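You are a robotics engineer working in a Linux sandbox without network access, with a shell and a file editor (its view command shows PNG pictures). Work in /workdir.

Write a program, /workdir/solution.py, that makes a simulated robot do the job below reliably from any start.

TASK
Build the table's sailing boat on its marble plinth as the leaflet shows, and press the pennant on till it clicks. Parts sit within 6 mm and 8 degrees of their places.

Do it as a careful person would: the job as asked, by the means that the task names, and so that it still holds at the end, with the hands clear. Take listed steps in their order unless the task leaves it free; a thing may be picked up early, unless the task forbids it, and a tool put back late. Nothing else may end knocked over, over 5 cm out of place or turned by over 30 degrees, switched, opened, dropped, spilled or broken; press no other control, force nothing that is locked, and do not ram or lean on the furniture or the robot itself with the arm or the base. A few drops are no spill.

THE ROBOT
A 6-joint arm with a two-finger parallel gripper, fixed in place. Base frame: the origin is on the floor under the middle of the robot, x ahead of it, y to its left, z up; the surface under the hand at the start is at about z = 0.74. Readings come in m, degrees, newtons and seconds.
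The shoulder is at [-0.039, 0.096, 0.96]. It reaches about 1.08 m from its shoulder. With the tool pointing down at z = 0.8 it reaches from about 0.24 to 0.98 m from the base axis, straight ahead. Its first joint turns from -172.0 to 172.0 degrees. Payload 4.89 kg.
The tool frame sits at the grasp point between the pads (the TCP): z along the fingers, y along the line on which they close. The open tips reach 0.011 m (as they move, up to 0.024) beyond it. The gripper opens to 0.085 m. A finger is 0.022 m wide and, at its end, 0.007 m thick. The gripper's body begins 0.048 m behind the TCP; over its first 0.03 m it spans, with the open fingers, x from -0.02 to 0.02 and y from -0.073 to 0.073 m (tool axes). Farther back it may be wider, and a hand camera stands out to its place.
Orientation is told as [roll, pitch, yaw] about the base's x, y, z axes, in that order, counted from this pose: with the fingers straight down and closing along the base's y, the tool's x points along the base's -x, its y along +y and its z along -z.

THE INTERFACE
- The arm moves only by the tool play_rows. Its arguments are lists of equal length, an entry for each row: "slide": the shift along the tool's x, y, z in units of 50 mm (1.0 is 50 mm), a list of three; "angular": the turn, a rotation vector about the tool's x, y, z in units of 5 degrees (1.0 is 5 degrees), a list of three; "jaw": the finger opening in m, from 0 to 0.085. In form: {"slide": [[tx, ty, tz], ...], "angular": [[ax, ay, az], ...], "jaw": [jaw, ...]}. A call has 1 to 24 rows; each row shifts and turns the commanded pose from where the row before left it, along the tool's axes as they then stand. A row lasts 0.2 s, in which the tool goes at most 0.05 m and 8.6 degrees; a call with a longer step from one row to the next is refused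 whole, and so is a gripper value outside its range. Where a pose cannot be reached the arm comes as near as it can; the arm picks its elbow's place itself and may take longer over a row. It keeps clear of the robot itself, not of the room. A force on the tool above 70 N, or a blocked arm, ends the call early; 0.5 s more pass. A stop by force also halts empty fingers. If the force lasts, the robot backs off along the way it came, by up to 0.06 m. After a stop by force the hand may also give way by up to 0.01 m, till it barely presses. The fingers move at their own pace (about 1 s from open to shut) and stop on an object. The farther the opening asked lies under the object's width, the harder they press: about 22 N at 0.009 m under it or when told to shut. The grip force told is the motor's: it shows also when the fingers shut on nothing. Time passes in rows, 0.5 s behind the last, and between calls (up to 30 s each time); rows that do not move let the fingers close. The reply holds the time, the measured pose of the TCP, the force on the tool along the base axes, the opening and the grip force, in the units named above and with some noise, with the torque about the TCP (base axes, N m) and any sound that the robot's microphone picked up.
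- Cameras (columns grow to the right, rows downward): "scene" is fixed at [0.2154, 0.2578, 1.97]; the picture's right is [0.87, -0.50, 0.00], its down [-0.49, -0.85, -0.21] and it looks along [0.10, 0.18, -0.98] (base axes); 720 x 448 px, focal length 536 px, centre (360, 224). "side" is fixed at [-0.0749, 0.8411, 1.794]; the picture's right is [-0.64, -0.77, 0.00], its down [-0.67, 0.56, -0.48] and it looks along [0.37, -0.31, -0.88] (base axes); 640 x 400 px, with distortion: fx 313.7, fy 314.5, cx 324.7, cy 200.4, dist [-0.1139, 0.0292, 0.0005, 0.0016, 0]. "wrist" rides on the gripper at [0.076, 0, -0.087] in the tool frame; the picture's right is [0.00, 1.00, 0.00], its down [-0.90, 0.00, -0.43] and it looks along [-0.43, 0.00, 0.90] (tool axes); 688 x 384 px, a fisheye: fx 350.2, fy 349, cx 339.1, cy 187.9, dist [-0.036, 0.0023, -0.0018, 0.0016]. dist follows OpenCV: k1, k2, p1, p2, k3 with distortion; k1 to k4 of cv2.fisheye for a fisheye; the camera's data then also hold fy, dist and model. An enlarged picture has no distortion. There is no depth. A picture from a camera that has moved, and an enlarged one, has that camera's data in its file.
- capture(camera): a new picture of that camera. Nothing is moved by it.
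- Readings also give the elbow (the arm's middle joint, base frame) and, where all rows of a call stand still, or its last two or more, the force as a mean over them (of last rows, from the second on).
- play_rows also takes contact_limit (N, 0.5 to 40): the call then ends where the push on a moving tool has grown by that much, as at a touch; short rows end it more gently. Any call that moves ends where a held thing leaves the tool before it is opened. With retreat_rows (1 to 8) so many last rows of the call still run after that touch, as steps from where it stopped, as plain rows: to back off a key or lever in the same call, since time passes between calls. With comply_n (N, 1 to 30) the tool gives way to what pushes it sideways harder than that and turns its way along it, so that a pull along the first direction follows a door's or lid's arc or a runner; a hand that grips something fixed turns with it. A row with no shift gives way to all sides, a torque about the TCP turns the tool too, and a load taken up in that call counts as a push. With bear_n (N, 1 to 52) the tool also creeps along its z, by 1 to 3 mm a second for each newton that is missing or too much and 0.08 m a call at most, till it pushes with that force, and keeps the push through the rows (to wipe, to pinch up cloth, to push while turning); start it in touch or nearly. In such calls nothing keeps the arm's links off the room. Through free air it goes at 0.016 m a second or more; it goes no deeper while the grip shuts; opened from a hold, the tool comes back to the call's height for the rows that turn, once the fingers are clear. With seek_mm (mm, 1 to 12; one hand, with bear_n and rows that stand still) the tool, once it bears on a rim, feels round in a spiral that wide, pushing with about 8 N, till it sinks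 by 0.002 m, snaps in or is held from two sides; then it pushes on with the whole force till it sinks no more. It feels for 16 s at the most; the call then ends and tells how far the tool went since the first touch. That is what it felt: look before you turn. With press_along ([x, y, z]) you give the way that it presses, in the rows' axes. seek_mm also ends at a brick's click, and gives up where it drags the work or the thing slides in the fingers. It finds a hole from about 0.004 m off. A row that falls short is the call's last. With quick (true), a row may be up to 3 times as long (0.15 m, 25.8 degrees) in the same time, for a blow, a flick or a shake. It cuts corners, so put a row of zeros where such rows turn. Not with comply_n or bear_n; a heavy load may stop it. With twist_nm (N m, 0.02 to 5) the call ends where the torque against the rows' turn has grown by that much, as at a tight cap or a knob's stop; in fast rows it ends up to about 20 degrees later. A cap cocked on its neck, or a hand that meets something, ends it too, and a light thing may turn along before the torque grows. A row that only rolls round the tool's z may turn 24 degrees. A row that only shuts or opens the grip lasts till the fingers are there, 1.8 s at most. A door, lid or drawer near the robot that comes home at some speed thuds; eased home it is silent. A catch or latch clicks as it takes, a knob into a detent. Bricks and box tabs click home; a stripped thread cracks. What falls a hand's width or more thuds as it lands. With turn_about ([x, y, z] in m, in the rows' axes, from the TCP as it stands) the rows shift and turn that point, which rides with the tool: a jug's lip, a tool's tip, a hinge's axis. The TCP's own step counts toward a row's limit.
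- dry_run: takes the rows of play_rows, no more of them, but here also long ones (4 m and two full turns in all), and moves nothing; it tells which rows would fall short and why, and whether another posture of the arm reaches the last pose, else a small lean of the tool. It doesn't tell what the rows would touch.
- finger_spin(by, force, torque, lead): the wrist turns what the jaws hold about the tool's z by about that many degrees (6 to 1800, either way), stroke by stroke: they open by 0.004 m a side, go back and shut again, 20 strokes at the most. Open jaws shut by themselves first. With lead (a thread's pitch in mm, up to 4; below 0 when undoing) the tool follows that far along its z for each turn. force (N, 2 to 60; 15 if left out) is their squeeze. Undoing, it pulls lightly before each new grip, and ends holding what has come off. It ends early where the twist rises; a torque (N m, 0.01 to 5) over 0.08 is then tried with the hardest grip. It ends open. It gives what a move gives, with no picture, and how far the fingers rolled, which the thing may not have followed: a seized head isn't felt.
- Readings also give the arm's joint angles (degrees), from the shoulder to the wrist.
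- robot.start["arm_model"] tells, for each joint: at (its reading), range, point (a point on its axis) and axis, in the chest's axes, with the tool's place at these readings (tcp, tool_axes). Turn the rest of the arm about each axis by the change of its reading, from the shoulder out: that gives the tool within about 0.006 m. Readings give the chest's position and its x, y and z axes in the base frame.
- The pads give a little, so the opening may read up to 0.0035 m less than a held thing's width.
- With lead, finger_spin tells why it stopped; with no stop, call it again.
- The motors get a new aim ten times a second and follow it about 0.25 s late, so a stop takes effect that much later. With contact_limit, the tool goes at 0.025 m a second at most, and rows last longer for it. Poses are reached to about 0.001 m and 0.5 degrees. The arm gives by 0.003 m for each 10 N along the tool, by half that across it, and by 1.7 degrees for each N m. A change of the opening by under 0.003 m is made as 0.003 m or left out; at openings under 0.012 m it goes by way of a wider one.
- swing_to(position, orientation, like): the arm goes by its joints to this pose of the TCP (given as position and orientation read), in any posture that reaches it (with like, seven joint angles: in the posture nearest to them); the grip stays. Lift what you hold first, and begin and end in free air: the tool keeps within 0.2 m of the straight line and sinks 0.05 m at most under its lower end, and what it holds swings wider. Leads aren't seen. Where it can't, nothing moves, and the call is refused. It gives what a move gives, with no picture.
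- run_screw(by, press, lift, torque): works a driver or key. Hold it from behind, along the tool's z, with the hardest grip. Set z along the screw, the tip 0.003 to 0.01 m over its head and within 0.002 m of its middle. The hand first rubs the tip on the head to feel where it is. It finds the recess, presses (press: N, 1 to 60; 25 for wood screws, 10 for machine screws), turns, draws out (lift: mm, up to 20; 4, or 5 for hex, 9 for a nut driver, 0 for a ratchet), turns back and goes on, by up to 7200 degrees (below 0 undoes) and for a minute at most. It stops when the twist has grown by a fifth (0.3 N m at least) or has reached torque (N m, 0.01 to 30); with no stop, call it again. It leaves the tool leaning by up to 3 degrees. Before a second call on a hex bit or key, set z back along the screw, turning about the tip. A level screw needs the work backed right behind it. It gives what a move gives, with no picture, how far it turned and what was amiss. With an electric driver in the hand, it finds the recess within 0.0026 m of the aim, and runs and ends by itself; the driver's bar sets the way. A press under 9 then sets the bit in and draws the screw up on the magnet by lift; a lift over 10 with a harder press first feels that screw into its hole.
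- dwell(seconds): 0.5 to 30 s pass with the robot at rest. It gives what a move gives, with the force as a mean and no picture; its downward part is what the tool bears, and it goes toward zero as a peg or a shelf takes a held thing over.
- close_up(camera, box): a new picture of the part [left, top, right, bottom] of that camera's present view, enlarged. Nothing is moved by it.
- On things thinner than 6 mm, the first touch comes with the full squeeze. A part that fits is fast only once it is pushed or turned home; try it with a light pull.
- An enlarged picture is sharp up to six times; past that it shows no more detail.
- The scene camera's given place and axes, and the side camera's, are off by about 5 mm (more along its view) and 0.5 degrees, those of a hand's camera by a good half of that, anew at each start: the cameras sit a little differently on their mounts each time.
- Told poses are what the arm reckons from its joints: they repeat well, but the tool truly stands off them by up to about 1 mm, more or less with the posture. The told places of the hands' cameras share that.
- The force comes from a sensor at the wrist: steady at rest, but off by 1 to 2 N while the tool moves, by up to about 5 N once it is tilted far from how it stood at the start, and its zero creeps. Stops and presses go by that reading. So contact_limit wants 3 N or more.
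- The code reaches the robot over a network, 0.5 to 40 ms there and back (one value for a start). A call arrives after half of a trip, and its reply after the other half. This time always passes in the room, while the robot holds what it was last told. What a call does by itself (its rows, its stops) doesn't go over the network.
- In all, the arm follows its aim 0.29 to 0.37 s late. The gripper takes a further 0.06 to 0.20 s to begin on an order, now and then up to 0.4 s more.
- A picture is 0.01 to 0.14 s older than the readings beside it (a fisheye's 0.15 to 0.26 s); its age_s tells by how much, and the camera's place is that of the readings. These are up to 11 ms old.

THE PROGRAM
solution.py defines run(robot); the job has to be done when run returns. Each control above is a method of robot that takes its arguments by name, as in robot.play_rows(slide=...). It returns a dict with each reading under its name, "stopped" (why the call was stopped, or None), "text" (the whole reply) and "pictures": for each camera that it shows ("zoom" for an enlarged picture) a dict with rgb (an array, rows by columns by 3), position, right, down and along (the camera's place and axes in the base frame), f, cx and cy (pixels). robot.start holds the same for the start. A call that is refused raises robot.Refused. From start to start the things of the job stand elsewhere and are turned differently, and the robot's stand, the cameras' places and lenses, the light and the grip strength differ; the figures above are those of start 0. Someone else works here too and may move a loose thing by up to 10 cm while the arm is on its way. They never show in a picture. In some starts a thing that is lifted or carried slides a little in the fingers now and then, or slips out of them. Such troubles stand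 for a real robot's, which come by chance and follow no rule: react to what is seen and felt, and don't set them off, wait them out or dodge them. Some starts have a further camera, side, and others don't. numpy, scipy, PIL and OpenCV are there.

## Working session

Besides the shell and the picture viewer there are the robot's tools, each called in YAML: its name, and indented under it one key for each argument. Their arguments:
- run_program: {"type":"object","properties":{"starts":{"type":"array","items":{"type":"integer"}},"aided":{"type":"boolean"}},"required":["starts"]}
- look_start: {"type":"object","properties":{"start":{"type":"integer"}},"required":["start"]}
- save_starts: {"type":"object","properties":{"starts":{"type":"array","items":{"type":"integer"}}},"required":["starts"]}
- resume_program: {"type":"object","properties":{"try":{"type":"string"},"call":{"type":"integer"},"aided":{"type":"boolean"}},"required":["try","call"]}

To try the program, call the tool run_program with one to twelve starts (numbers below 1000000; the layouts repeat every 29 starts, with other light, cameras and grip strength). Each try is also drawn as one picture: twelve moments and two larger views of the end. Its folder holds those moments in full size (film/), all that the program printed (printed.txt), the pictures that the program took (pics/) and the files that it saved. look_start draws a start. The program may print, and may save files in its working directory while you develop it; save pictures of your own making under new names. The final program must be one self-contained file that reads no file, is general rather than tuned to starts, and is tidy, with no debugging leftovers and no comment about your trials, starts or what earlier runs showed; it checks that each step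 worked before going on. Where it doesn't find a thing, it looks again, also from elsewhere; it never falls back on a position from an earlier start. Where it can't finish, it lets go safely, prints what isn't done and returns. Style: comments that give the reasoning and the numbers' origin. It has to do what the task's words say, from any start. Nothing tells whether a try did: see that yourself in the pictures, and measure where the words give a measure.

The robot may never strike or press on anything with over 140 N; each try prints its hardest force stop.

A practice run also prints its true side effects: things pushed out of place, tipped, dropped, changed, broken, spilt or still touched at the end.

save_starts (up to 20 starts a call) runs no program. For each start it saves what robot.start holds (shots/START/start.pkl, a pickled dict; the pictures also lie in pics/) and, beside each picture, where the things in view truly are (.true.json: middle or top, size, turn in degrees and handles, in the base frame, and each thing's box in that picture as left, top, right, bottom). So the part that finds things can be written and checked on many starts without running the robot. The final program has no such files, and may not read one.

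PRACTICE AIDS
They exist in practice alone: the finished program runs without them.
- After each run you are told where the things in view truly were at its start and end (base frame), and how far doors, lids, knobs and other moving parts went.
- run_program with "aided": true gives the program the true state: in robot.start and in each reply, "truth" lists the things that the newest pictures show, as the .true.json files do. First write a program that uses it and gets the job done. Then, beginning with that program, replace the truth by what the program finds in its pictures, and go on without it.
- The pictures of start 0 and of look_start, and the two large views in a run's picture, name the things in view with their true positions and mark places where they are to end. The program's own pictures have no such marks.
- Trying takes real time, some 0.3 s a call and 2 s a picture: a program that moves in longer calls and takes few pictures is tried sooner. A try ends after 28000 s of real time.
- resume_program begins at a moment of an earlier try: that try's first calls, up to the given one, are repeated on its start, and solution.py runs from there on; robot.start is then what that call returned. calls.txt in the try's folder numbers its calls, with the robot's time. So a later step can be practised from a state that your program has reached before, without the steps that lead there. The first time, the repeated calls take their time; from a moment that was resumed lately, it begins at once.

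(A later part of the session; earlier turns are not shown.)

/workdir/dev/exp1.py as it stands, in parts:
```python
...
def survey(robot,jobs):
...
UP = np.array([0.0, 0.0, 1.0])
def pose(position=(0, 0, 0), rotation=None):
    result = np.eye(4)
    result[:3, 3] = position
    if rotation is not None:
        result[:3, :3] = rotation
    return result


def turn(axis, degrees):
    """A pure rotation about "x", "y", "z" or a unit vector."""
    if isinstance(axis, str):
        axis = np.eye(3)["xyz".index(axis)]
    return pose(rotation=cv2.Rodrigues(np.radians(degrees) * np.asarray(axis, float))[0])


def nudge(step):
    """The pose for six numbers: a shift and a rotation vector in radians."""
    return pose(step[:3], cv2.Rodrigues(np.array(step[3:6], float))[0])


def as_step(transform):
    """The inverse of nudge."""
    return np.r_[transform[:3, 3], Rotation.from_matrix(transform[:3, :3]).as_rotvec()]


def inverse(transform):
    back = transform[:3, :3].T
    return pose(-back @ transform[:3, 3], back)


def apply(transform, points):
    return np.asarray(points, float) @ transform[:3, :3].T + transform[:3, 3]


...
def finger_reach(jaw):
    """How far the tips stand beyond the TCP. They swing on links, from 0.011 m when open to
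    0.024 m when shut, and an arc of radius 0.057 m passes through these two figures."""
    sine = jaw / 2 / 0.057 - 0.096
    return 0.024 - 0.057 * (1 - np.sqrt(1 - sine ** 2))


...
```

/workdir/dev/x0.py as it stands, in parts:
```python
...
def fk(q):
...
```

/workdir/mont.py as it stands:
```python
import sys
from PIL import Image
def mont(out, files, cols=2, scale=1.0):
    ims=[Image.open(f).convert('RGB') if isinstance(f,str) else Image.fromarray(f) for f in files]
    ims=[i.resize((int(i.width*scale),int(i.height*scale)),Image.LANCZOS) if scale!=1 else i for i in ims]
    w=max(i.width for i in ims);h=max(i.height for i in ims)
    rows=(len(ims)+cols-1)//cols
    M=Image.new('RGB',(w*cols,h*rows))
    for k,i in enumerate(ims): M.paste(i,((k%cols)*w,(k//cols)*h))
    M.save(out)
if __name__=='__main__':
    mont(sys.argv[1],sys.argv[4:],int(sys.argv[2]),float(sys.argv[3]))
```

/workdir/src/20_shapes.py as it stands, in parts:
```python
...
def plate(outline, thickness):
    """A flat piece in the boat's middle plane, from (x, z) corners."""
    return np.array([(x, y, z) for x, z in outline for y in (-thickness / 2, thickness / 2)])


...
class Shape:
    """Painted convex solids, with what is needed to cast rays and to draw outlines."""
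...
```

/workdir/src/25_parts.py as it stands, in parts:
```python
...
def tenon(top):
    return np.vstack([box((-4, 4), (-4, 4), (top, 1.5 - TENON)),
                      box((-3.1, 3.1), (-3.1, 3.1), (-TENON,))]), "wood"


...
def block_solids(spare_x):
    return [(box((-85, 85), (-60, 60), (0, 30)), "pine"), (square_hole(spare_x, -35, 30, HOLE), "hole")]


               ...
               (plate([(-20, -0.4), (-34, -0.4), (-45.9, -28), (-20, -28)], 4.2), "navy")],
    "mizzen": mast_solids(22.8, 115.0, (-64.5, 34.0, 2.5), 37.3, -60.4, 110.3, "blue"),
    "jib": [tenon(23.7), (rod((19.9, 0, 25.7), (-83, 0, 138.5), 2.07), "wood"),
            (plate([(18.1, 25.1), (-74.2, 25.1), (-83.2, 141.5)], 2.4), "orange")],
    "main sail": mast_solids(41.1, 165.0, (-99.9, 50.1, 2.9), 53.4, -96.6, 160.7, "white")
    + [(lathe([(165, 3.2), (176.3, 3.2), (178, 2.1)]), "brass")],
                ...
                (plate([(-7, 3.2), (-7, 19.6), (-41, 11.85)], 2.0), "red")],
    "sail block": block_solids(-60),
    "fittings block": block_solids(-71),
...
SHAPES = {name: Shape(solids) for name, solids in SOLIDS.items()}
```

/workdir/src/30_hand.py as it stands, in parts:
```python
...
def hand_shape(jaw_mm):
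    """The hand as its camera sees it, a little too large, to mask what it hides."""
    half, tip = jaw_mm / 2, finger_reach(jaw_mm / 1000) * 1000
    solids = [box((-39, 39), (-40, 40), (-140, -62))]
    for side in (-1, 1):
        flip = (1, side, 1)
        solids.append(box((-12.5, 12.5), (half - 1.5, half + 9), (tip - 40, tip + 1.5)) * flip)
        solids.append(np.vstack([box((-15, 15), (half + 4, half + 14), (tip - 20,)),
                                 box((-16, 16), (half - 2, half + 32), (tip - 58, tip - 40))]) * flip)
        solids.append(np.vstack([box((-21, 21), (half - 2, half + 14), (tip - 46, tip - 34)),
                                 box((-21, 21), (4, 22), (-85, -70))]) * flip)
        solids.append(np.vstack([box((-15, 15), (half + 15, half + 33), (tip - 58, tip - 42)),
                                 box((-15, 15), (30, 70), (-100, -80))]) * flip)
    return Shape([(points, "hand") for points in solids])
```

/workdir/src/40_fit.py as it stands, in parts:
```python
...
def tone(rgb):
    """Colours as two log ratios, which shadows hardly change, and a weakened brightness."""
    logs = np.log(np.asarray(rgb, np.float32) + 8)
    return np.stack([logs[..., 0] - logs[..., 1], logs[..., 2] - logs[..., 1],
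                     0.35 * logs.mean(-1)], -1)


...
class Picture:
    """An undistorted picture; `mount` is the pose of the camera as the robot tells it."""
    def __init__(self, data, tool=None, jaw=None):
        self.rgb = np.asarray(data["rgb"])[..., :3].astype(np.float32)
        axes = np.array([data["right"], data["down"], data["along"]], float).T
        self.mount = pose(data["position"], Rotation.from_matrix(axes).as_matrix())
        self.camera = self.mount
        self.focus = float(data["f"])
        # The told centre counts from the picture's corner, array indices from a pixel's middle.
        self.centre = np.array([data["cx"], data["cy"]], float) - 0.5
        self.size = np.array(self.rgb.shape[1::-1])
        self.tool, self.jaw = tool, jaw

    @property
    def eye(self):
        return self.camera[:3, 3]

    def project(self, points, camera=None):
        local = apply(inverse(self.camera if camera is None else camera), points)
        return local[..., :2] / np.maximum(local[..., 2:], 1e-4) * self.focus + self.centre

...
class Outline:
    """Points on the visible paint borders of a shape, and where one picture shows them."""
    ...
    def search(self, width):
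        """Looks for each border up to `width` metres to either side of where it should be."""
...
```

```bash
cd /workdir && head -c 3000 runs/006_start0/printed.txt; echo; sed -n 1,12p runs/006_start0/calls.txt | cut -c1-400; python - <<'E'
import pickle
tr,W=pickle.load(open('/workdir/runs/006_start0/exp.pkl','rb'))
print(W[3].keys()); print({k:(v if k!='rgb' else v.shape) for k,v in W[9]['pic'].items()}); print({k:(v if k!='rgb' else v.shape) for k,v in W[0]['pic'].items()}); print({k:(v if k!='rgb' else v.shape) for k,v in W[2]['pic'].items()})
E
grep -n "def run" -A60 dev/exp1.py | head -120
```

```text
[ 43.84715897  28.1836483  115.1935145  233.3771628  108.84715897
  90.        ]
[-0.   0.2 -0.4  1.7  5.2  1.7]
zero row [-0.1  0.1 -0.4  0.   5.2  1.7]
corr [ 0.5 -0.1  0.3 -0.  -3.5  1.7]
corr [-0.  -0.1 -0.1 -0.  -3.5  1.7]
corr [-0.1 -0.2 -0.2 -5.2  3.5 -7. ]
hull [ 59.  50.  72. 122.  90. -67.] [ 37.  26. 112. 137.  90.  82.]
  settle 2 [0.00036 0.08069]
at [0.333, 0.7163, 0.7819] [0.5, 0.0, 125.9] [0.1, 0.5, 0.2] 0.0784 0.1 None {}
shut [0.3333, 0.7168, 0.7819] [0.4, 0.0, 125.9] [-0.2, -0.2, 0.0] 0.0575 21.8 None {}
lifted [0.3332, 0.7164, 0.8216] [0.5, 0.0, 125.9] [0.3, -0.4, -1.7] 0.0575 21.7 None {}
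  settle 2 [0.00036 0.20423]
hover [0.4205, 0.4354, 0.8341] [-0.1, -0.1, -44.9] [0.3, -0.1, -1.6] 0.0575 21.7 None {}
STOP stopped in row 4: the force on the tool changed by as much as was asked; the commanded pose now lies on the row's line, as far along as the tool got
down [0.4205, 0.4354, 0.8282] [-0.2, 0.0, -44.9] [0.5, 0.0, -1.5] 0.0575 21.6 stopped in row 4: the force on the tool changed by as much as was asked; the commanded pose now lies on the row's line, as far along as the tool got {}
  height 0.016012071324341015

free [0.4203, 0.4349, 0.878] [-0.1, -0.1, -44.9] [0.1, -0.3, -0.1] 0.072 0.1 None {}
[{'name': 'boat hull', 'centre': [0.427, 0.429, 0.817], 'size': [0.32, 0.058, 0.062], 'yaw': -45.0, 'tilt': 0, 'foot_top_z': [0.786, 0.848]}]
cabin [  -7.   47.   82.  129.   90. -168.] [ 36.  23. 111. 133.  90. -99.]
  settle 2 [3.1000e-04 3.3341e-01]
at [0.7863, 0.0456, 0.7648] [-0.1, -0.2, 160.5] [0.4, 0.2, -0.1] 0.0559 0.0 None {}
shut [0.7863, 0.0456, 0.7647] [-0.1, -0.2, 160.5] [0.4, 0.1, -0.1] 0.0361 21.6 None {}
lifted [0.7854, 0.0448, 0.7947] [-0.1, -0.1, 161.1] [0.1, -0.2, -0.1] 0.0361 22.3 None {}
  settle 2 [0.00073 0.35682]
hover [0.4232, 0.4331, 0.8568] [-0.2, 0.0, 135.2] [2.9, -1.0, 16.7] 0.0361 21.5 None {}
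STOP stopped in row 3: the force on the tool changed by as much as was asked; the commanded pose now lies on the row's line, as far along as the tool got
down [0.4219, 0.4332, 0.8543] [-0.1, 0.0, 135.1] [1.2, 0.2, 2.4] 0.0361 21.5 stopped in row 3: the force on the tool changed by as much as was asked; the commanded pose now lies on the row's line, as far along as the tool got {}
  height 0.01342617553841241

free [0.4206, 0.4334, 0.9044] [0.3, 0.2, 135.1] [0.8, -0.2, 0.1] 0.0499 0.1 None {}
[{'name': 'blue cabin', 'centre': [0.423, 0.433, 0.842], 'size': [0.078, 0.036, 0.02], 'yaw': -45.0, 'tilt': 0, 'foot_top_z': [0.832, 0.852]}]
buoy [ 83.  58.  59. 117.  90. 145.] [ 28.  23. 111. 134.  90.  74.]
  settle 2 [0.00022 0.14098]
at [0.0234, 0.8205, 0.7638] [-0.1, 0.2, -62.2] [0.4, 0.0, 0.3] 0.0559 0.1 None {}
shut [0.0235, 0.8207, 0.7641] [-0.1, 0.2, -62.2] [0.1, 0.2, 0.5] 0.0361 21.8 None {}
lifted [0.0233, 0.8209, 0.7941] [-0.1, 0.3, -62.2] [0.1, -0.2, -0.2] 0.0361 22.1 None {}
  settle 2 [3.0000e-04 4.1679e-01]
hover [0.4768, 0.3782, 0.8592] [-0.4, -0.2, -45.1] [0.1, -0.1, 0.3] 0.0361 21.7 None {}
STOP stopped in r
1 3.7 s play_rows
2 4.5 s play_rows
3 5.3 s play_rows
4 6.2 s play_rows
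5 7.0 s play_rows
6 7.0 s close_up
7 7.0 s close_up
8 11.9 s play_rows
9 13.1 s play_rows
10 14.2 s play_rows
11 17.6 s play_rows
12 19.7 s play_rows
dict_keys(['name', 'pic', 'T', 'jaw', 'truth'])
{'position': array([0.8576, 0.02  , 0.8806]), 'right': array([-0.3254, -0.9456, -0.0018]), 'down': array([-0.8525,  0.2926,  0.433 ]), 'along': array([-0.409 ,  0.1424, -0.9014]), 'f': 700.6, 'cx': 344.1, 'cy': 178.9, 'age_s': 0.208, 'rgb': (688, 688, 3)}
{'position': array([0.2154, 0.2578, 1.97  ]), 'right': array([ 0.8664, -0.4993,  0.    ]), 'down': array([-0.4881, -0.8471, -0.2102]), 'along': array([ 0.1049,  0.1821, -0.9777]), 'f': 1333.3, 'cx': 240.5, 'cy': 374.8, 'age_s': 0.037, 'rgb': (448, 720, 3)}
{'position': array([0.3782, 0.6556, 0.8681]), 'right': array([-0.8105, -0.5857,  0.0075]), 'down': array([-0.526 ,  0.7335,  0.4306]), 'along': array([-0.2578,  0.3449, -0.9025]), 'f': 160.4, 'cx': 343.9, 'cy': 343.9, 'age_s': 0.218, 'rgb': (688, 688, 3)}
235:def run(robot):
236-    a=A(robot); out=[]
237-    T=pose([.5,.5,1.12],np.array([[-.707,0,.707],[.707,0,.707],[0,1,0]]))
238-    T[:3,:3]=Rot.from_matrix(np.c_[np.cross([0,0,1],[.707,.707,0]),[0,0,1],[.707,.707,0]]).as_matrix(); T=turn('z',0)@T; T[:3,:3]=turn('z',-20)[:3,:3]@T[:3,:3]
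239-    print(ik(T)); a.joint(T); print(np.round(as_step(inverse(T)@a.T)*1e3,1))
240-    jaw(a,85); print('zero row',np.round(as_step(inverse(T)@a.T)*1e3,1))
241-    for k in range(3): a.line(T); print('corr',np.round(as_step(inverse(T)@a.T)*1e3,1))
242-    for cam in('scene','side'):
243-        p=robot.start['pictures'][cam]; d=(a.T@[0,0,-.08,1])[:3]-p['position']; u=p['cx']+p['f']*(d@p['right'])/(d@p['along']); v=p['cy']+p['f']*(d@p['down'])/(d@p['along'])
244-        k=1.8 if cam=='scene' else 1
245-        out.append(dict(name='hand',T=a.T,pic=robot.close_up(camera=cam,box=clipbox(p,u,v,80*k,50*k))['pictures']['zoom']))
246-    a.joint(view([.45,.3,.8],.35,45,25))
247-    B=X['plinth']@pose([0,0,.076]); dn=(0,0,-1); at=lambda x:B@pose([x/1000,0,0])
248-    job(a,out,'hull',grasp((-10,0,-6),(0,1,0),dn,58,16),58,B,.022,.04,(-.04,0,0),.13)
249-    job(a,out,'cabin',grasp((-23,0,10),(0,-1,0),dn,36,7),36,at(16),.016,.03,(-.023,0,.01),.06)
250-    job(a,out,'buoy',grasp((0,0,5.25),(0,1,0),dn,36,3.8),36,at(70),.02,.03,(0,0,0),.04)
251-    job(a,out,'wheel',grasp((-8,0,24),(0,1,0),(1,0,-1),32,6),32,at(-68),.027,.05,(0,0,.005),.05)
252-    job(a,out,'rudder',grasp((-13,3,9.5),(-1,0,0),(0,-.82,-.57),42,1.8),42,at(-145),.027,.05,(-.015,0,-.003),.05,.0035)
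253-    job(a,out,'mizzen',grasp((0,0,100),(-.259,-.966,0),(-.42*.966,.42*.259,-.907),11,14),11,at(-100)@pose([0,0,.0008]),.027,.04,(-.01,0,.01),.07)
254-    job(a,out,'jib',grasp((-22,0,48),(0,-1,0),(-.25,0,-1),4,12),4,at(112)@pose([0,0,.0015]),.029,.04,(0,0,0),.06)
255-    job(a,out,'main',grasp((0,0,159),(-.259,-.966,0),dn,11,12),11,at(16)@pose([0,0,-.0014]),.047,.04,(-.01,0,.03),.09)
256-    job(a,out,'pennant',grasp((0,0,11),(0,-1,0),dn,15,8),15,at(16)@pose([0,0,.165]),.02,.03,(0,0,0),.04)
257-
258-def clipbox(p,u,v,w,h):
259-    H,W=p['rgb'].shape[:2]; u=np.clip(u,w,W-w); v=np.clip(v,h,H-h); return [float(x) for x in(u-w,v-h,u+w,v+h)]
```

```bash
cd /workdir && python - <<'E'
import pickle,numpy as np,sys
sys.path.insert(0,'dev')
P,X,E,D=pickle.load(open('dev/b4.pkl','rb'))
for k in ('jib','mizzen','main','pennant','block','block2','rudder','wheel','cabin'): print(k,{a:round(float(b),2) for a,b in P[k].items()})
E
cat >> src/40_fit.py <<'E'
def refine(outlines, misfits, step, spread, width):
    """Robust least squares: the step that makes `misfits(step)` small, given its prior spread."""
    weight = np.concatenate([outline.weight for outline in outlines])
    tolerance = np.maximum(width / 5, np.concatenate([outline.scale for outline in outlines]) / 2)
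    # Neighbouring points err alike, so eight of them count as one reading, good to 0.1 mm at best.
    weight = weight / 8 / np.maximum(tolerance, 1e-4) ** 2
    for _ in range(3):
        misfit = misfits(step)
        slopes = np.array([misfits(step + 1e-6 * way) - misfit for way in np.eye(len(step))]) / 1e-6
        weighted = slopes * weight / (1 + (misfit / tolerance) ** 2) ** 2
        step = step - np.linalg.solve(weighted @ slopes.T + np.diag(spread ** -2.0),
                                      weighted @ misfit + step / spread ** 2)
    return step


def narrowing(width):
    """Search widths from the given one down to 0.6 mm; the first is used twice, to get near."""
    return np.r_[width, np.geomspace(width, 0.0006, 1 + int(np.ceil(np.log2(width / 0.0006))))]


def spreads(shift, swing):
    """Six standard deviations, from millimetres and degrees."""
    return np.r_[np.broadcast_to(shift, 3) / 1000, np.radians(np.broadcast_to(swing, 3))]


def fit(pictures, shape, place, spread, others=(), width=0.004, frame=None):
    """Moves a shape till its outline lies on the borders in the pictures.

    `spread` tells how far it may be expected to move, along and about the axes of `frame` (the
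    base axes at the shape's middle, if none is given). Returns the new place, and the share of
    the outline that the pictures bear out.
    """
    frame = pose(apply(place, shape.middle)) if frame is None else frame
    local = inverse(frame) @ place
    step = np.zeros(6)

    def misfits(trial):
        moved = frame @ nudge(trial) @ local
        return np.concatenate([outline.misfit(moved) for outline in outlines])

    for reach in narrowing(width):
        outlines = [Outline(picture, shape, place, [*others, *picture.hand]).search(reach)
                    for picture in pictures]
        step = refine(outlines, misfits, step, spread, reach)
        place = frame @ nudge(step) @ local
    return place, agreement(outlines, place)


def agreement(outlines, place):
    """The share of the clear outline points whose border was found where it belongs."""
    good = total = 0.0
    for outline in outlines:
        close = np.abs(outline.misfit(place)) < np.maximum(0.0004, outline.scale)
        good += np.sum((outline.weight * close)[~outline.faint])
        total += np.sum(~outline.faint)
    return good / (total + 10)        # a handful of points proves nothing


E
python - <<'E'
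import re
s=open('/workdir/src/40_fit.py').read()
s=s.replace("""        self.tool, self.jaw = tool, jaw
""","""        self.tool = tool
        self.hand = [] if tool is None else [(hand_shape(round(jaw * 1000)), tool)]
""")
open('/workdir/src/40_fit.py','w').write(s)
s=open('/workdir/src/25_parts.py').read()
s=s.replace("block_solids(-60)","block_solids(-50)").replace("(-64.5, 34.0, 2.5)","(-63.9, 34.0, 2.9)")
open('/workdir/src/25_parts.py','w').write(s)
s=open('/workdir/src/30_hand.py').read()
s=s.replace("(half - 1.5, half + 9)","(half - 0.5, half + 9)")
open('/workdir/src/30_hand.py','w').write(s)
E
cat > dev/lib.py <<'E'
import sys,pickle,json,time,os,glob
sys.path[:0]=['/workdir','/workdir/dev']
for _f in sorted(glob.glob('/workdir/src/*.py')): exec(compile(open(_f).read(),_f,'exec'))
from mont import mont
np.set_printoptions(precision=3,suppress=True,linewidth=200)
def overlay(pic,bodies,only=None,r=8,im=None,col=(255,0,255)):
    im=np.ascontiguousarray(pic.rgb.astype(np.uint8)) if im is None else im
    for k,(sh,pl) in enumerate(bodies):
        if only is not None and k not in only: continue
        o=Outline(pic,sh,pl,bodies[:k]+bodies[k+1:]+pic.hand)
        for p in o.pixels: cv2.circle(im,tuple(np.round(p*8).astype(int)),r,col,-1,cv2.LINE_AA,3)
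    return im
NAMES={'boat hull':'hull','blue cabin':'cabin','red lifebuoy':'lifebuoy','steering wheel':'wheel','boat rudder':'rudder','blue mizzen sail':'mizzen','orange jib sail':'jib','white main sail':'main sail','red pennant':'pennant','sail block':'sail block','fittings block':'fittings block','marble plinth':'plinth','leaflet':'leaflet'}
def truth(i):
    th={}
    for f in glob.glob(f'/workdir/shots/{i}/pics/*.true.json'):
        for x in json.load(open(f))['things']: th[NAMES.get(x['name'],x['name'])]=x
    return th
def start(i): return pickle.load(open(f'/workdir/shots/{i}/start.pkl','rb'))
E
cat > dev/t1.py <<'E'
from lib import *
tr,V=pickle.load(open('/workdir/runs/004_start0/survey.pkl','rb'))
P,X,E,D=pickle.load(open('/workdir/dev/b4.pkl','rb'))
print([(i,v['name'],v['view']) for i,v in enumerate(V) if 'jib' in v['name'] or 'pennant' in v['name']])
pics=[Picture(v['pic'],v['T'],.085) for v in V]
for p,d in zip(pics,D): p.camera=p.mount@E@d
J=[i for i,v in enumerate(V) if 'jib' in v['name']]
B=[(SHAPES['fittings block'],X['block2']),(SHAPES['pennant'],X['pennant'])]
pl,q=fit([pics[i] for i in J],SHAPES['jib'],X['jib'],spreads(3,3),B,.002); print(q,as_step(inverse(X['block2'])@pl)*1e3)
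mont('/workdir/v/a.png',[overlay(pics[i],[(SHAPES['jib'],pl)]+B,r=5) for i in J],3,.9)
E
cd dev && python t1.py
```

```text
jib {'td': 22.0, 'tw': 8.0, 't': 22.22, 'x0': 20.54, 'z0': 23.35, 'x1': -83.19, 'z1': 136.91, 'r': 2.07, 'ax': 17.99, 's0': 23.63, 'cx': -74.3, 'hx': -83.34, 'hz': 139.89, 'th': 2.39}
mizzen {'td': 22.0, 'tw': 8.0, 't': 21.88, 'r': 5.45, 'h': 114.26, 'bz': 33.22, 'bx': -63.89, 'br': 2.89, 's0': 36.53, 'sx': -60.43, 's1': 109.54, 'th': 2.48}
main {'td': 22.0, 'tw': 8.0, 't': 42.51, 'r': 5.46, 'h': 166.46, 'bz': 51.51, 'bx': -99.92, 'br': 2.94, 's0': 54.78, 'sx': -96.61, 's1': 162.08, 'th': 2.51, 'pr': 3.19, 'p0': 177.77, 'p1': 179.47, 'prt': 2.08}
pennant {'r': 7.5, 'h0': 18.71, 'h': 21.99, 'rt': 5.44, 'z0': 3.23, 'z1': 19.63, 'xt': -40.96, 'zt': 11.84, 'th': 1.94}
block {'x': 85.04, 'y': 60.04, 'h': 30.08, 'hx': -60.0, 'hy': -35.0, 'hw': 8.55}
block2 {'x': 84.99, 'y': 60.01, 'h': 29.93, 'hx': -70.9, 'hy': -34.99, 'hw': 8.55}
rudder {'td': 22.46, 'tw': 8.05, 'b0': 0.0, 'b1': 15.44, 'x0': -33.95, 'x1': 7.97, 'y': 5.94, 'br': 1.37, 'f': -19.83, 'f1': -20.04, 'a0': -34.13, 'a1': -45.88, 'lo': -27.52, 'th': 4.32}
wheel {'tw': 8.08, 'ch': 1.43, 'cw': 0.88, 'px': 5.91, 'py': 5.97, 'p0': 0.0, 'ph': 27.41, 'pr': 0.87, 'wx': -8.04, 'wz': 23.52, 'R': 12.54, 'r': 1.83, 'sl': 17.0, 'sr': 1.13}
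cabin {'x0': -61.99, 'x1': 16.03, 'y': 18.03, 'h': 20.01, 'hw': 10.26}
[(20, 'red pennant', (0.26, 0, 0)), (21, 'red pennant', (0.23, 90, 0)), (22, 'red pennant', (0.29000000000000004, 0, 55)), (23, 'red pennant', (0.15, 90, 55)), (24, 'red pennant', (0.15, 45, 55)), (25, 'red pennant', (0.15, 135, 55)), (53, 'orange jib sail', (0.22, 90, 65)), (54, 'orange jib sail', (0.22, 50, 65)), (55, 'orange jib sail', (0.22, 130, 65)), (56, 'orange jib sail', (0.22, 90, 40)), (57, 'orange jib sail', (0.22, 180, 40)), (58, 'orange jib sail', (0.22, 0, 40)), (59, 'orange jib sail', (0.22, -90, 40))]
0.9319386632622803 [38.872 34.95  29.964  1.052  0.396 -0.768]
```

View /workdir/v/a.png

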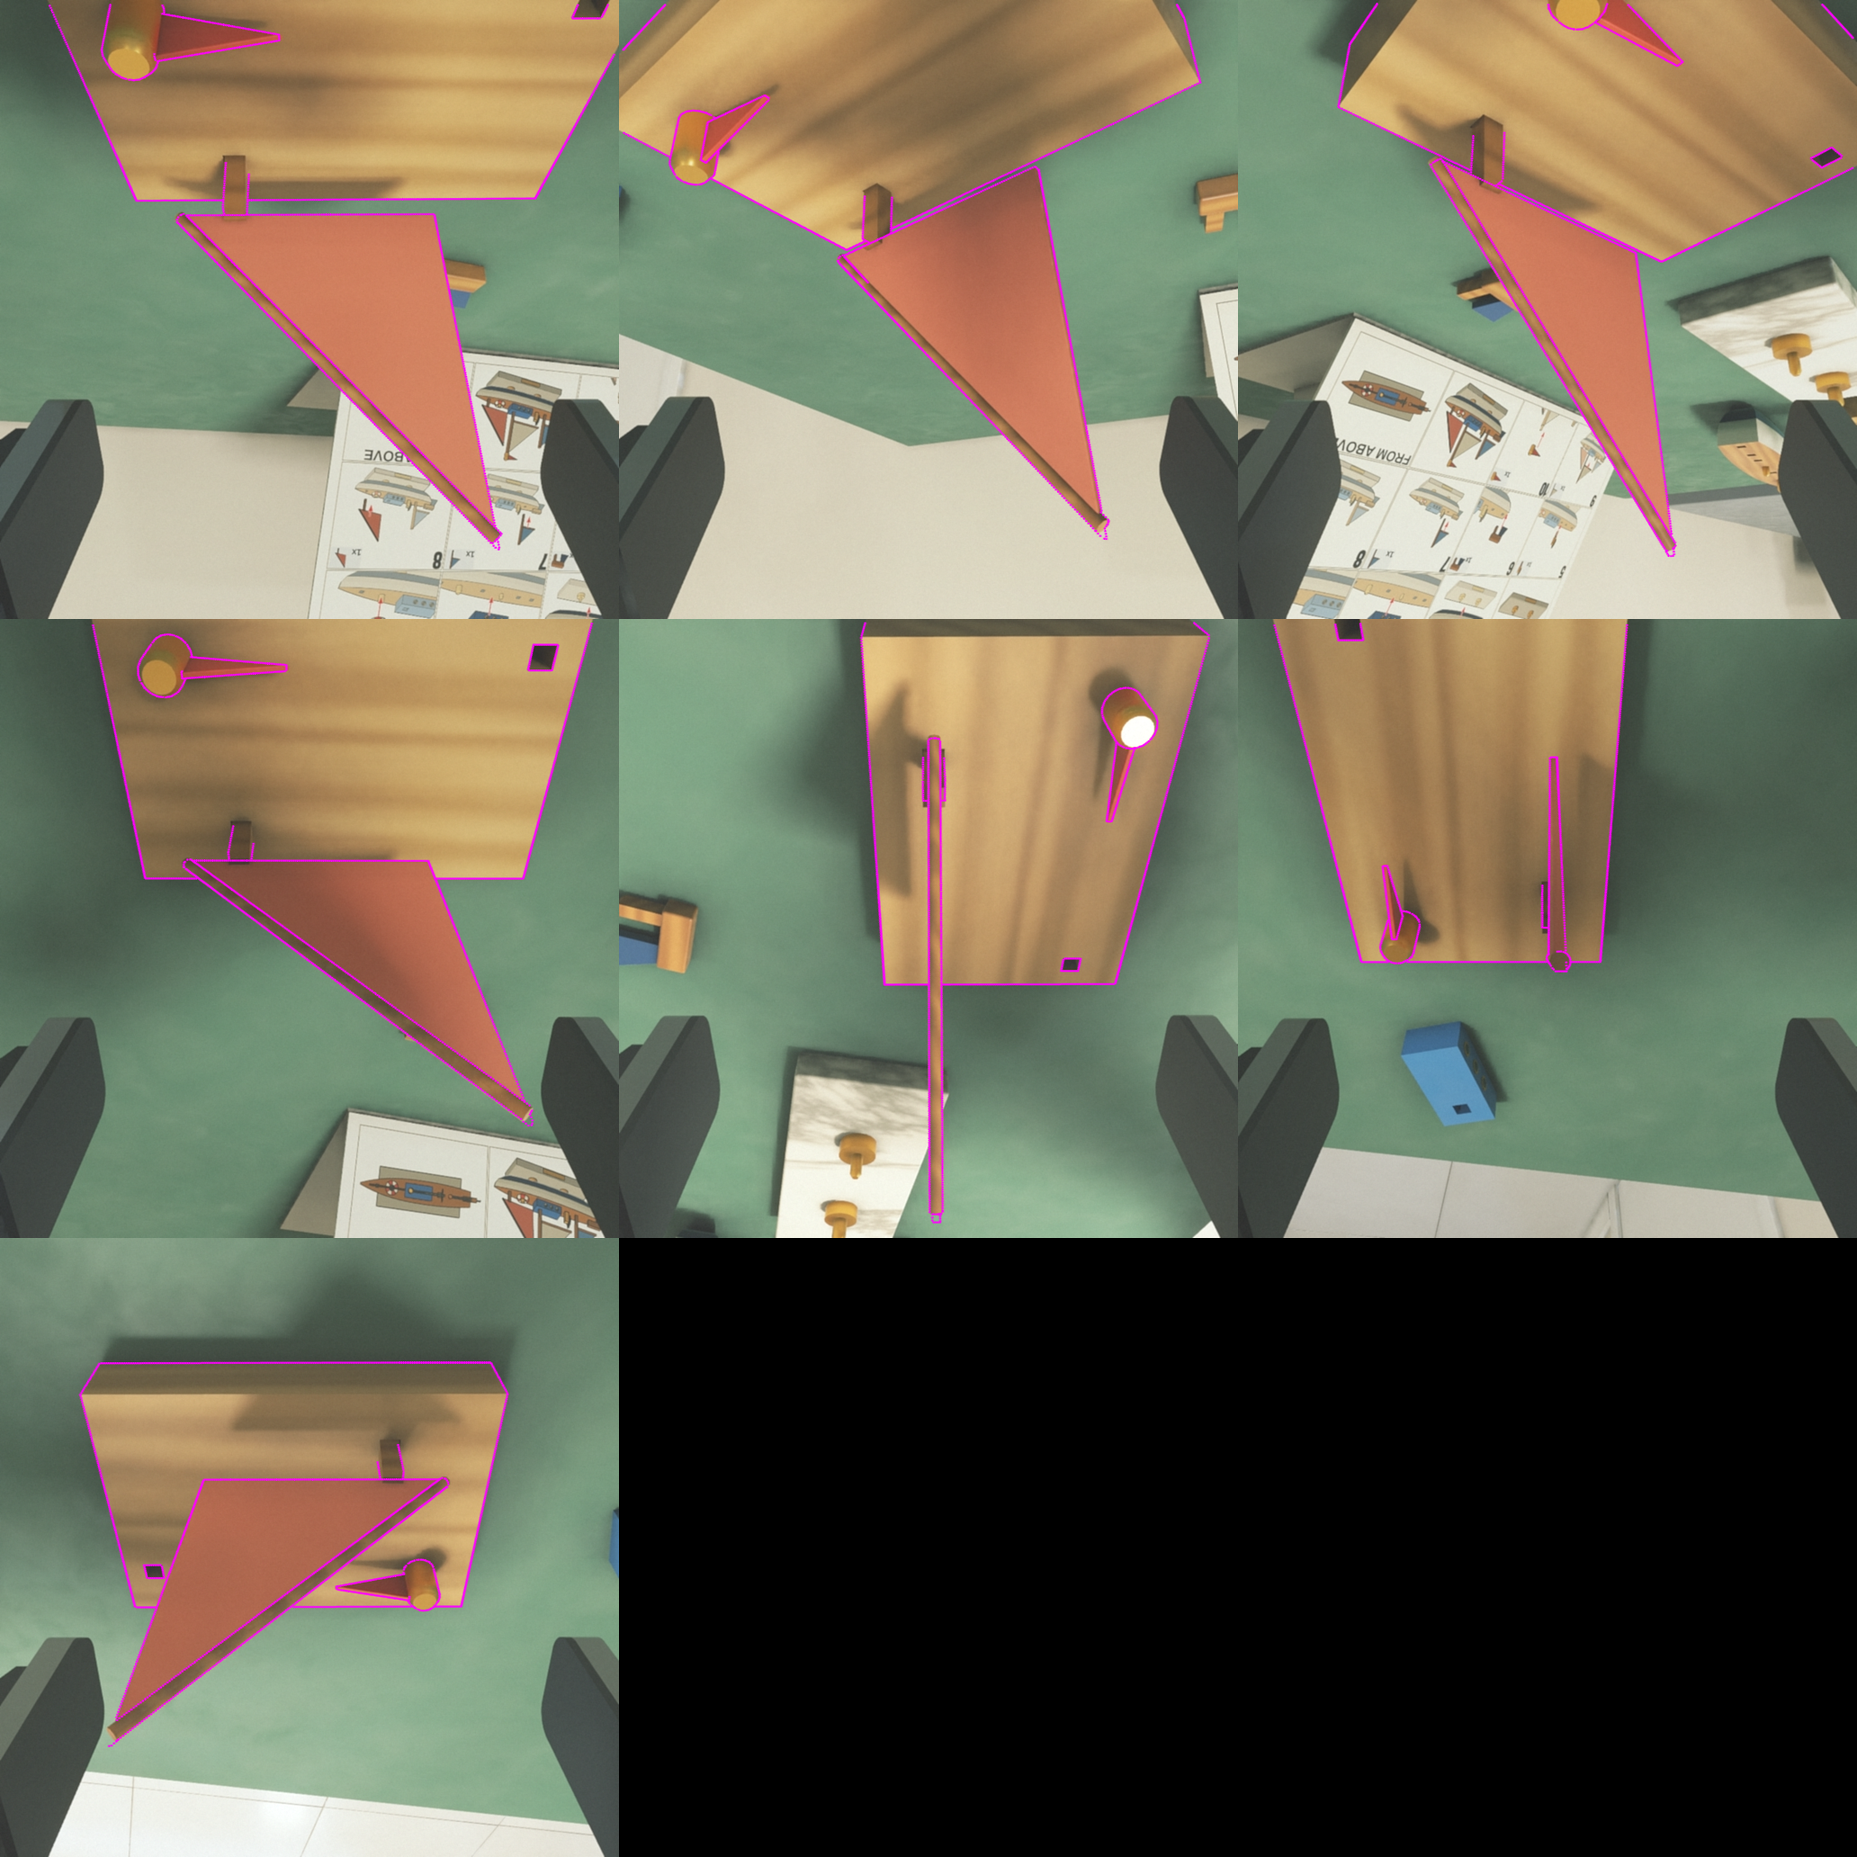

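```bash
cd /workdir/dev && cat >> t1.py <<'E'
ten=Shape([(box((-4,4),(-4,4),(-2,23.5)),'red')])
sail=Shape(SOLIDS['jib'][1:])
t=pl@pose([.001,0,0])@turn('y',-1)
import numpy as np
TONES[PAINT['red']]=tone((125,85,45))
for k in range(2):
    t,q=fit([pics[i] for i in J],ten,t,spreads((2,2,.01),3),B+[(sail,pl)],.001); s=as_step(inverse(X['block2'])@t); print(q,s[:3]*1e3,np.degrees(s[3:]))
M=inverse(t)@pl
print(np.round(apply(M,np.array([(19.9,0,25.7),(20.54,0,24.85),(-83.19,0,138.41),(18.1,0,25.1),(-74.2,0,25.1),(-83.2,0,141.5),(0,0,23.7)])/1e3)*1e3,1))
ims=[]
for i in J[:4]:
    im=overlay(pics[i],[(ten,t),(sail,pl)]+B,r=3,only=[0]); c=pics[i].project(apply(t,[0,0,.012])).astype(int); ims.append(cv2.resize(im[c[1]-70:c[1]+70,c[0]-70:c[0]+70],None,fx=3,fy=3))
mont('/workdir/v/a.png',ims,4,1)
for k,n,b in (('mizzen','mizzen','block'),('main','main sail','block')):
    K=[i for i,v in enumerate(V) if k in v['name']]
    p,q=fit([pics[i] for i in K],SHAPES[n],X[k],spreads(3,3),[(SHAPES['sail block'],X['block'])],.002); s=as_step(inverse(X[b])@p); print(k,q,s[:3]*1e3,np.degrees(s[3:]))
E
python t1.py
```

```text
[(20, 'red pennant', (0.26, 0, 0)), (21, 'red pennant', (0.23, 90, 0)), (22, 'red pennant', (0.29000000000000004, 0, 55)), (23, 'red pennant', (0.15, 90, 55)), (24, 'red pennant', (0.15, 45, 55)), (25, 'red pennant', (0.15, 135, 55)), (53, 'orange jib sail', (0.22, 90, 65)), (54, 'orange jib sail', (0.22, 50, 65)), (55, 'orange jib sail', (0.22, 130, 65)), (56, 'orange jib sail', (0.22, 90, 40)), (57, 'orange jib sail', (0.22, 180, 40)), (58, 'orange jib sail', (0.22, 0, 40)), (59, 'orange jib sail', (0.22, -90, 40))]
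0.9319386632622803 [38.872 34.95  29.964  1.052  0.396 -0.768]
0.6315354076784049 [39.558 35.012 29.97 ] [ 0.127 -2.252 -0.293]
0.6108601148738417 [39.564 35.023 29.97 ] [ 0.158 -2.293 -0.239]
[[ 20.2   0.   24.9]
 [ 20.8   0.   24. ]
 [-78.2  -0.1 141.7]
 [ 18.4   0.   24.4]
 [-73.8  -0.3  28.1]
 [-78.1  -0.1 144.8]
 [  0.3  -0.   23.7]]
mizzen 0.8724391020451375 [ 59.504 -35.035  30.021] [ 0.026 -1.249  0.003]
main 0.8635197732300885 [59.532 34.985 30.038] [ 0.044 -2.312  0.021]
```

View /workdir/v/a.png

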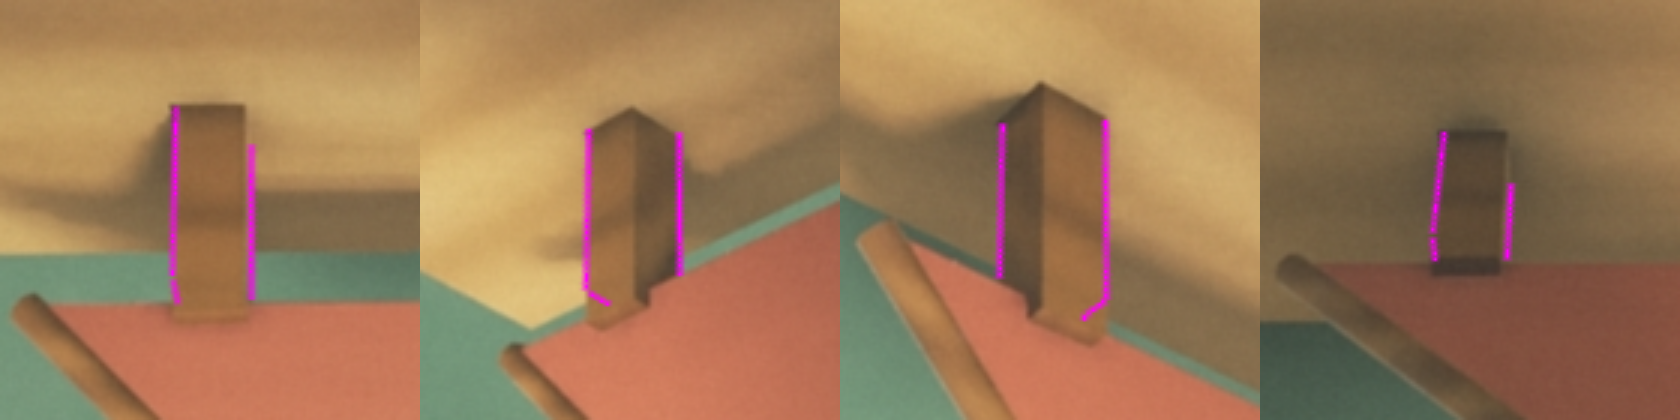

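```bash
cd /workdir && python - <<'E'
s=open('/workdir/src/25_parts.py').read()
old=s[s.index('    "jib": [tenon(23.7)'):s.index('    "main sail": mast_solids')]
s=s.replace(old,'''    "jib": [tenon(28), (rod((20.5, 0, 24.3), (-78.2, 0, 141.7), 2.07), "wood"),
            (plate([(18.6, 24.4), (-73.8, 28.1), (-77.9, 140.5)], 2.4), "orange")],
''')
open('/workdir/src/25_parts.py','w').write(s)
E
cat > src/32_arm_model.py <<'E'
# The arm's sizes, from the axes and points in robot.start["arm_model"].
SHOULDER = np.array([0.06, 0.0, 0.96])
UPPER_ARM, FOREARM, WRIST_OUT, WRIST_ON, WRIST_TO_TCP = 0.425, 0.392, 0.134, 0.1, 0.2421
# The joints' ranges with a reserve. The elbow and the wrist also keep away from their stretched
# postures, in which a short row would need a long swing.
JOINT_LOW = np.array([-160, -85, 14, -50, 25, -171])
JOINT_HIGH = np.array([160, 105, 155, 255, 155, 171])


def joints_for(tool):
    """The six joint angles for a pose of the TCP, in the elbow-up posture; None if out of reach."""
    along = tool[:3, 2]
    wrist = tool[:3, 3] - WRIST_TO_TCP * along - SHOULDER
    out = np.hypot(wrist[0], wrist[1])
    if out < WRIST_OUT + 0.05:
        return None
    base = np.arctan2(wrist[1], wrist[0]) - np.arcsin(WRIST_OUT / out)
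    ahead = np.array([np.cos(base), np.sin(base), 0.0])
    sideways = np.arcsin(np.clip(along[0] * ahead[1] - along[1] * ahead[0], -1, 1))
    pitch = np.arctan2(-along @ ahead, -along[2])
    reach = wrist @ ahead - WRIST_ON * np.cos(pitch)
    rise = wrist[2] + WRIST_ON * np.sin(pitch)
    cosine = (reach ** 2 + rise ** 2 - UPPER_ARM ** 2 - FOREARM ** 2) / (2 * UPPER_ARM * FOREARM)
    if abs(cosine) > 1:
        return None
    elbow = np.arccos(cosine)
    lift = np.arctan2(reach, rise) - np.arctan2(FOREARM * np.sin(elbow), UPPER_ARM + FOREARM * cosine)
    rest = np.sin(pitch) * UP - np.cos(pitch) * ahead
    roll = np.arctan2(-tool[:3, 1] @ rest, tool[:3, 0] @ rest)
    joints = np.degrees([base, lift, elbow, lift + elbow - pitch, np.pi / 2 + sideways, roll])
    return joints if np.all((joints >= JOINT_LOW) & (joints <= JOINT_HIGH)) else None


def posture(joints):
    """The pose of the TCP, and the corners of the arm's middle line from shoulder to hand."""
    base, lift, elbow, bend, swivel, roll = np.radians(joints)
    ahead = np.array([np.cos(base), np.sin(base), 0.0])
    left = np.array([-ahead[1], ahead[0], 0.0])
    pitch = lift + elbow - bend
    onward = np.cos(pitch) * ahead - np.sin(pitch) * UP
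    down = -np.cos(pitch) * UP - np.sin(pitch) * ahead
    along = down * np.sin(swivel) + left * np.cos(swivel)
    across = left * np.sin(swivel) - down * np.cos(swivel)
    axes = np.array([np.sin(roll) * across - np.cos(roll) * onward,
                     np.cos(roll) * across + np.sin(roll) * onward, along]).T
    knee = SHOULDER + UPPER_ARM * (np.sin(lift) * ahead + np.cos(lift) * UP)
    cuff = knee + FOREARM * (np.sin(lift + elbow) * ahead + np.cos(lift + elbow) * UP)
    wrist = cuff + WRIST_OUT * left + WRIST_ON * onward
    out = WRIST_OUT * left
    line = np.array([SHOULDER, SHOULDER + out, knee + out, knee, cuff, cuff + out, wrist,
                     wrist + 0.1 * along])
    return pose(wrist + WRIST_TO_TCP * along, axes), line


@lru_cache(maxsize=None)
def hand_boxes(jaw_mm):
    """Boxes round the hand in the tool frame: their middles and half sizes, for the side y > 0."""
    half, tip = jaw_mm / 2, finger_reach(jaw_mm / 1000) * 1000
    spans = np.array([
        [(-11, 11), (half, half + 7.5), (tip - 38, tip)],           # the pad
        [(-8, 8), (half, half + 11), (tip - 38, tip - 7)],          # its backing, in two steps
        [(-8, 8), (half, half + 16), (tip - 38, tip - 15)],
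        [(-14, 14), (half, half + 24), (tip - 52, tip - 28)],       # the knuckles
        [(-20, 20), (half * 0.6, half + 31), (tip - 72, tip - 38)],
        [(-20, 20), (-64, 64), (-102, -48)],                        # the palm and the links
        [(-39, 39), (-41, 41), (-150, -72)],                        # the base
        [(35, 108), (-22, 22), (-150, -74)],                        # the camera on its bracket
        [(-62, -35), (-20, 20), (-137, -83)],                       # the box at the back
    ], float) / 1000
    return spans.mean(2), np.ptp(spans, axis=2) / 2


E
cat > dev/t2.py <<'E'
from lib import *
import x0
rng=np.random.default_rng(0)
for k in range(3):
    q=rng.uniform(JOINT_LOW,JOINT_HIGH); q[1]=20; q[2]=90; q[3]=rng.uniform(60,150); T,l=posture(q); print(q,joints_for(T),abs(T-x0.fk(q)).max())
_,W=pickle.load(open('/workdir/runs/006_start0/exp.pkl','rb'))
ims=[]
for i in (0,1,5,11,17,53):
    w=W[i]; p=Picture(w['pic']); k=2; im=cv2.resize(p.rgb.astype(np.uint8),None,fx=k,fy=k,interpolation=cv2.INTER_CUBIC)
    im=(255*(im/255)**.6).astype(np.uint8)
    j=w.get('jaw',85); print(j)
    for n,(c,h) in enumerate(zip(*hand_boxes(round(j)))):
        for s in (1,-1):
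            P=(box(*zip(c-h,c+h))*(1,s,1)); px=(p.project(apply(w['T'],P))+.5)*k
            cv2.polylines(im,[cv2.convexHull(px.astype(np.int32))],True,[(255,0,0),(255,255,0),(0,255,255)][n%3],1)
    ims.append(im)
mont('/workdir/v/a.png',ims,2,.68)
E
cd dev && python t2.py
```

```text
[ 43.828  20.     90.    114.597 130.725 141.162] [ 43.828  20.     90.    114.597 130.725 141.162] 1.1102230246251565e-16
[ 73.439  20.     90.     63.023  25.356 122.232] [ 73.439  20.     90.     63.023  25.356 122.232] 1.1102230246251565e-16
[ 73.49   20.     90.     62.549  63.963 -26.441] [ 73.49   20.     90.     62.549  63.963 -26.441] 2.220446049250313e-16
85
85
57.5
36.1
36.1
15.2
```

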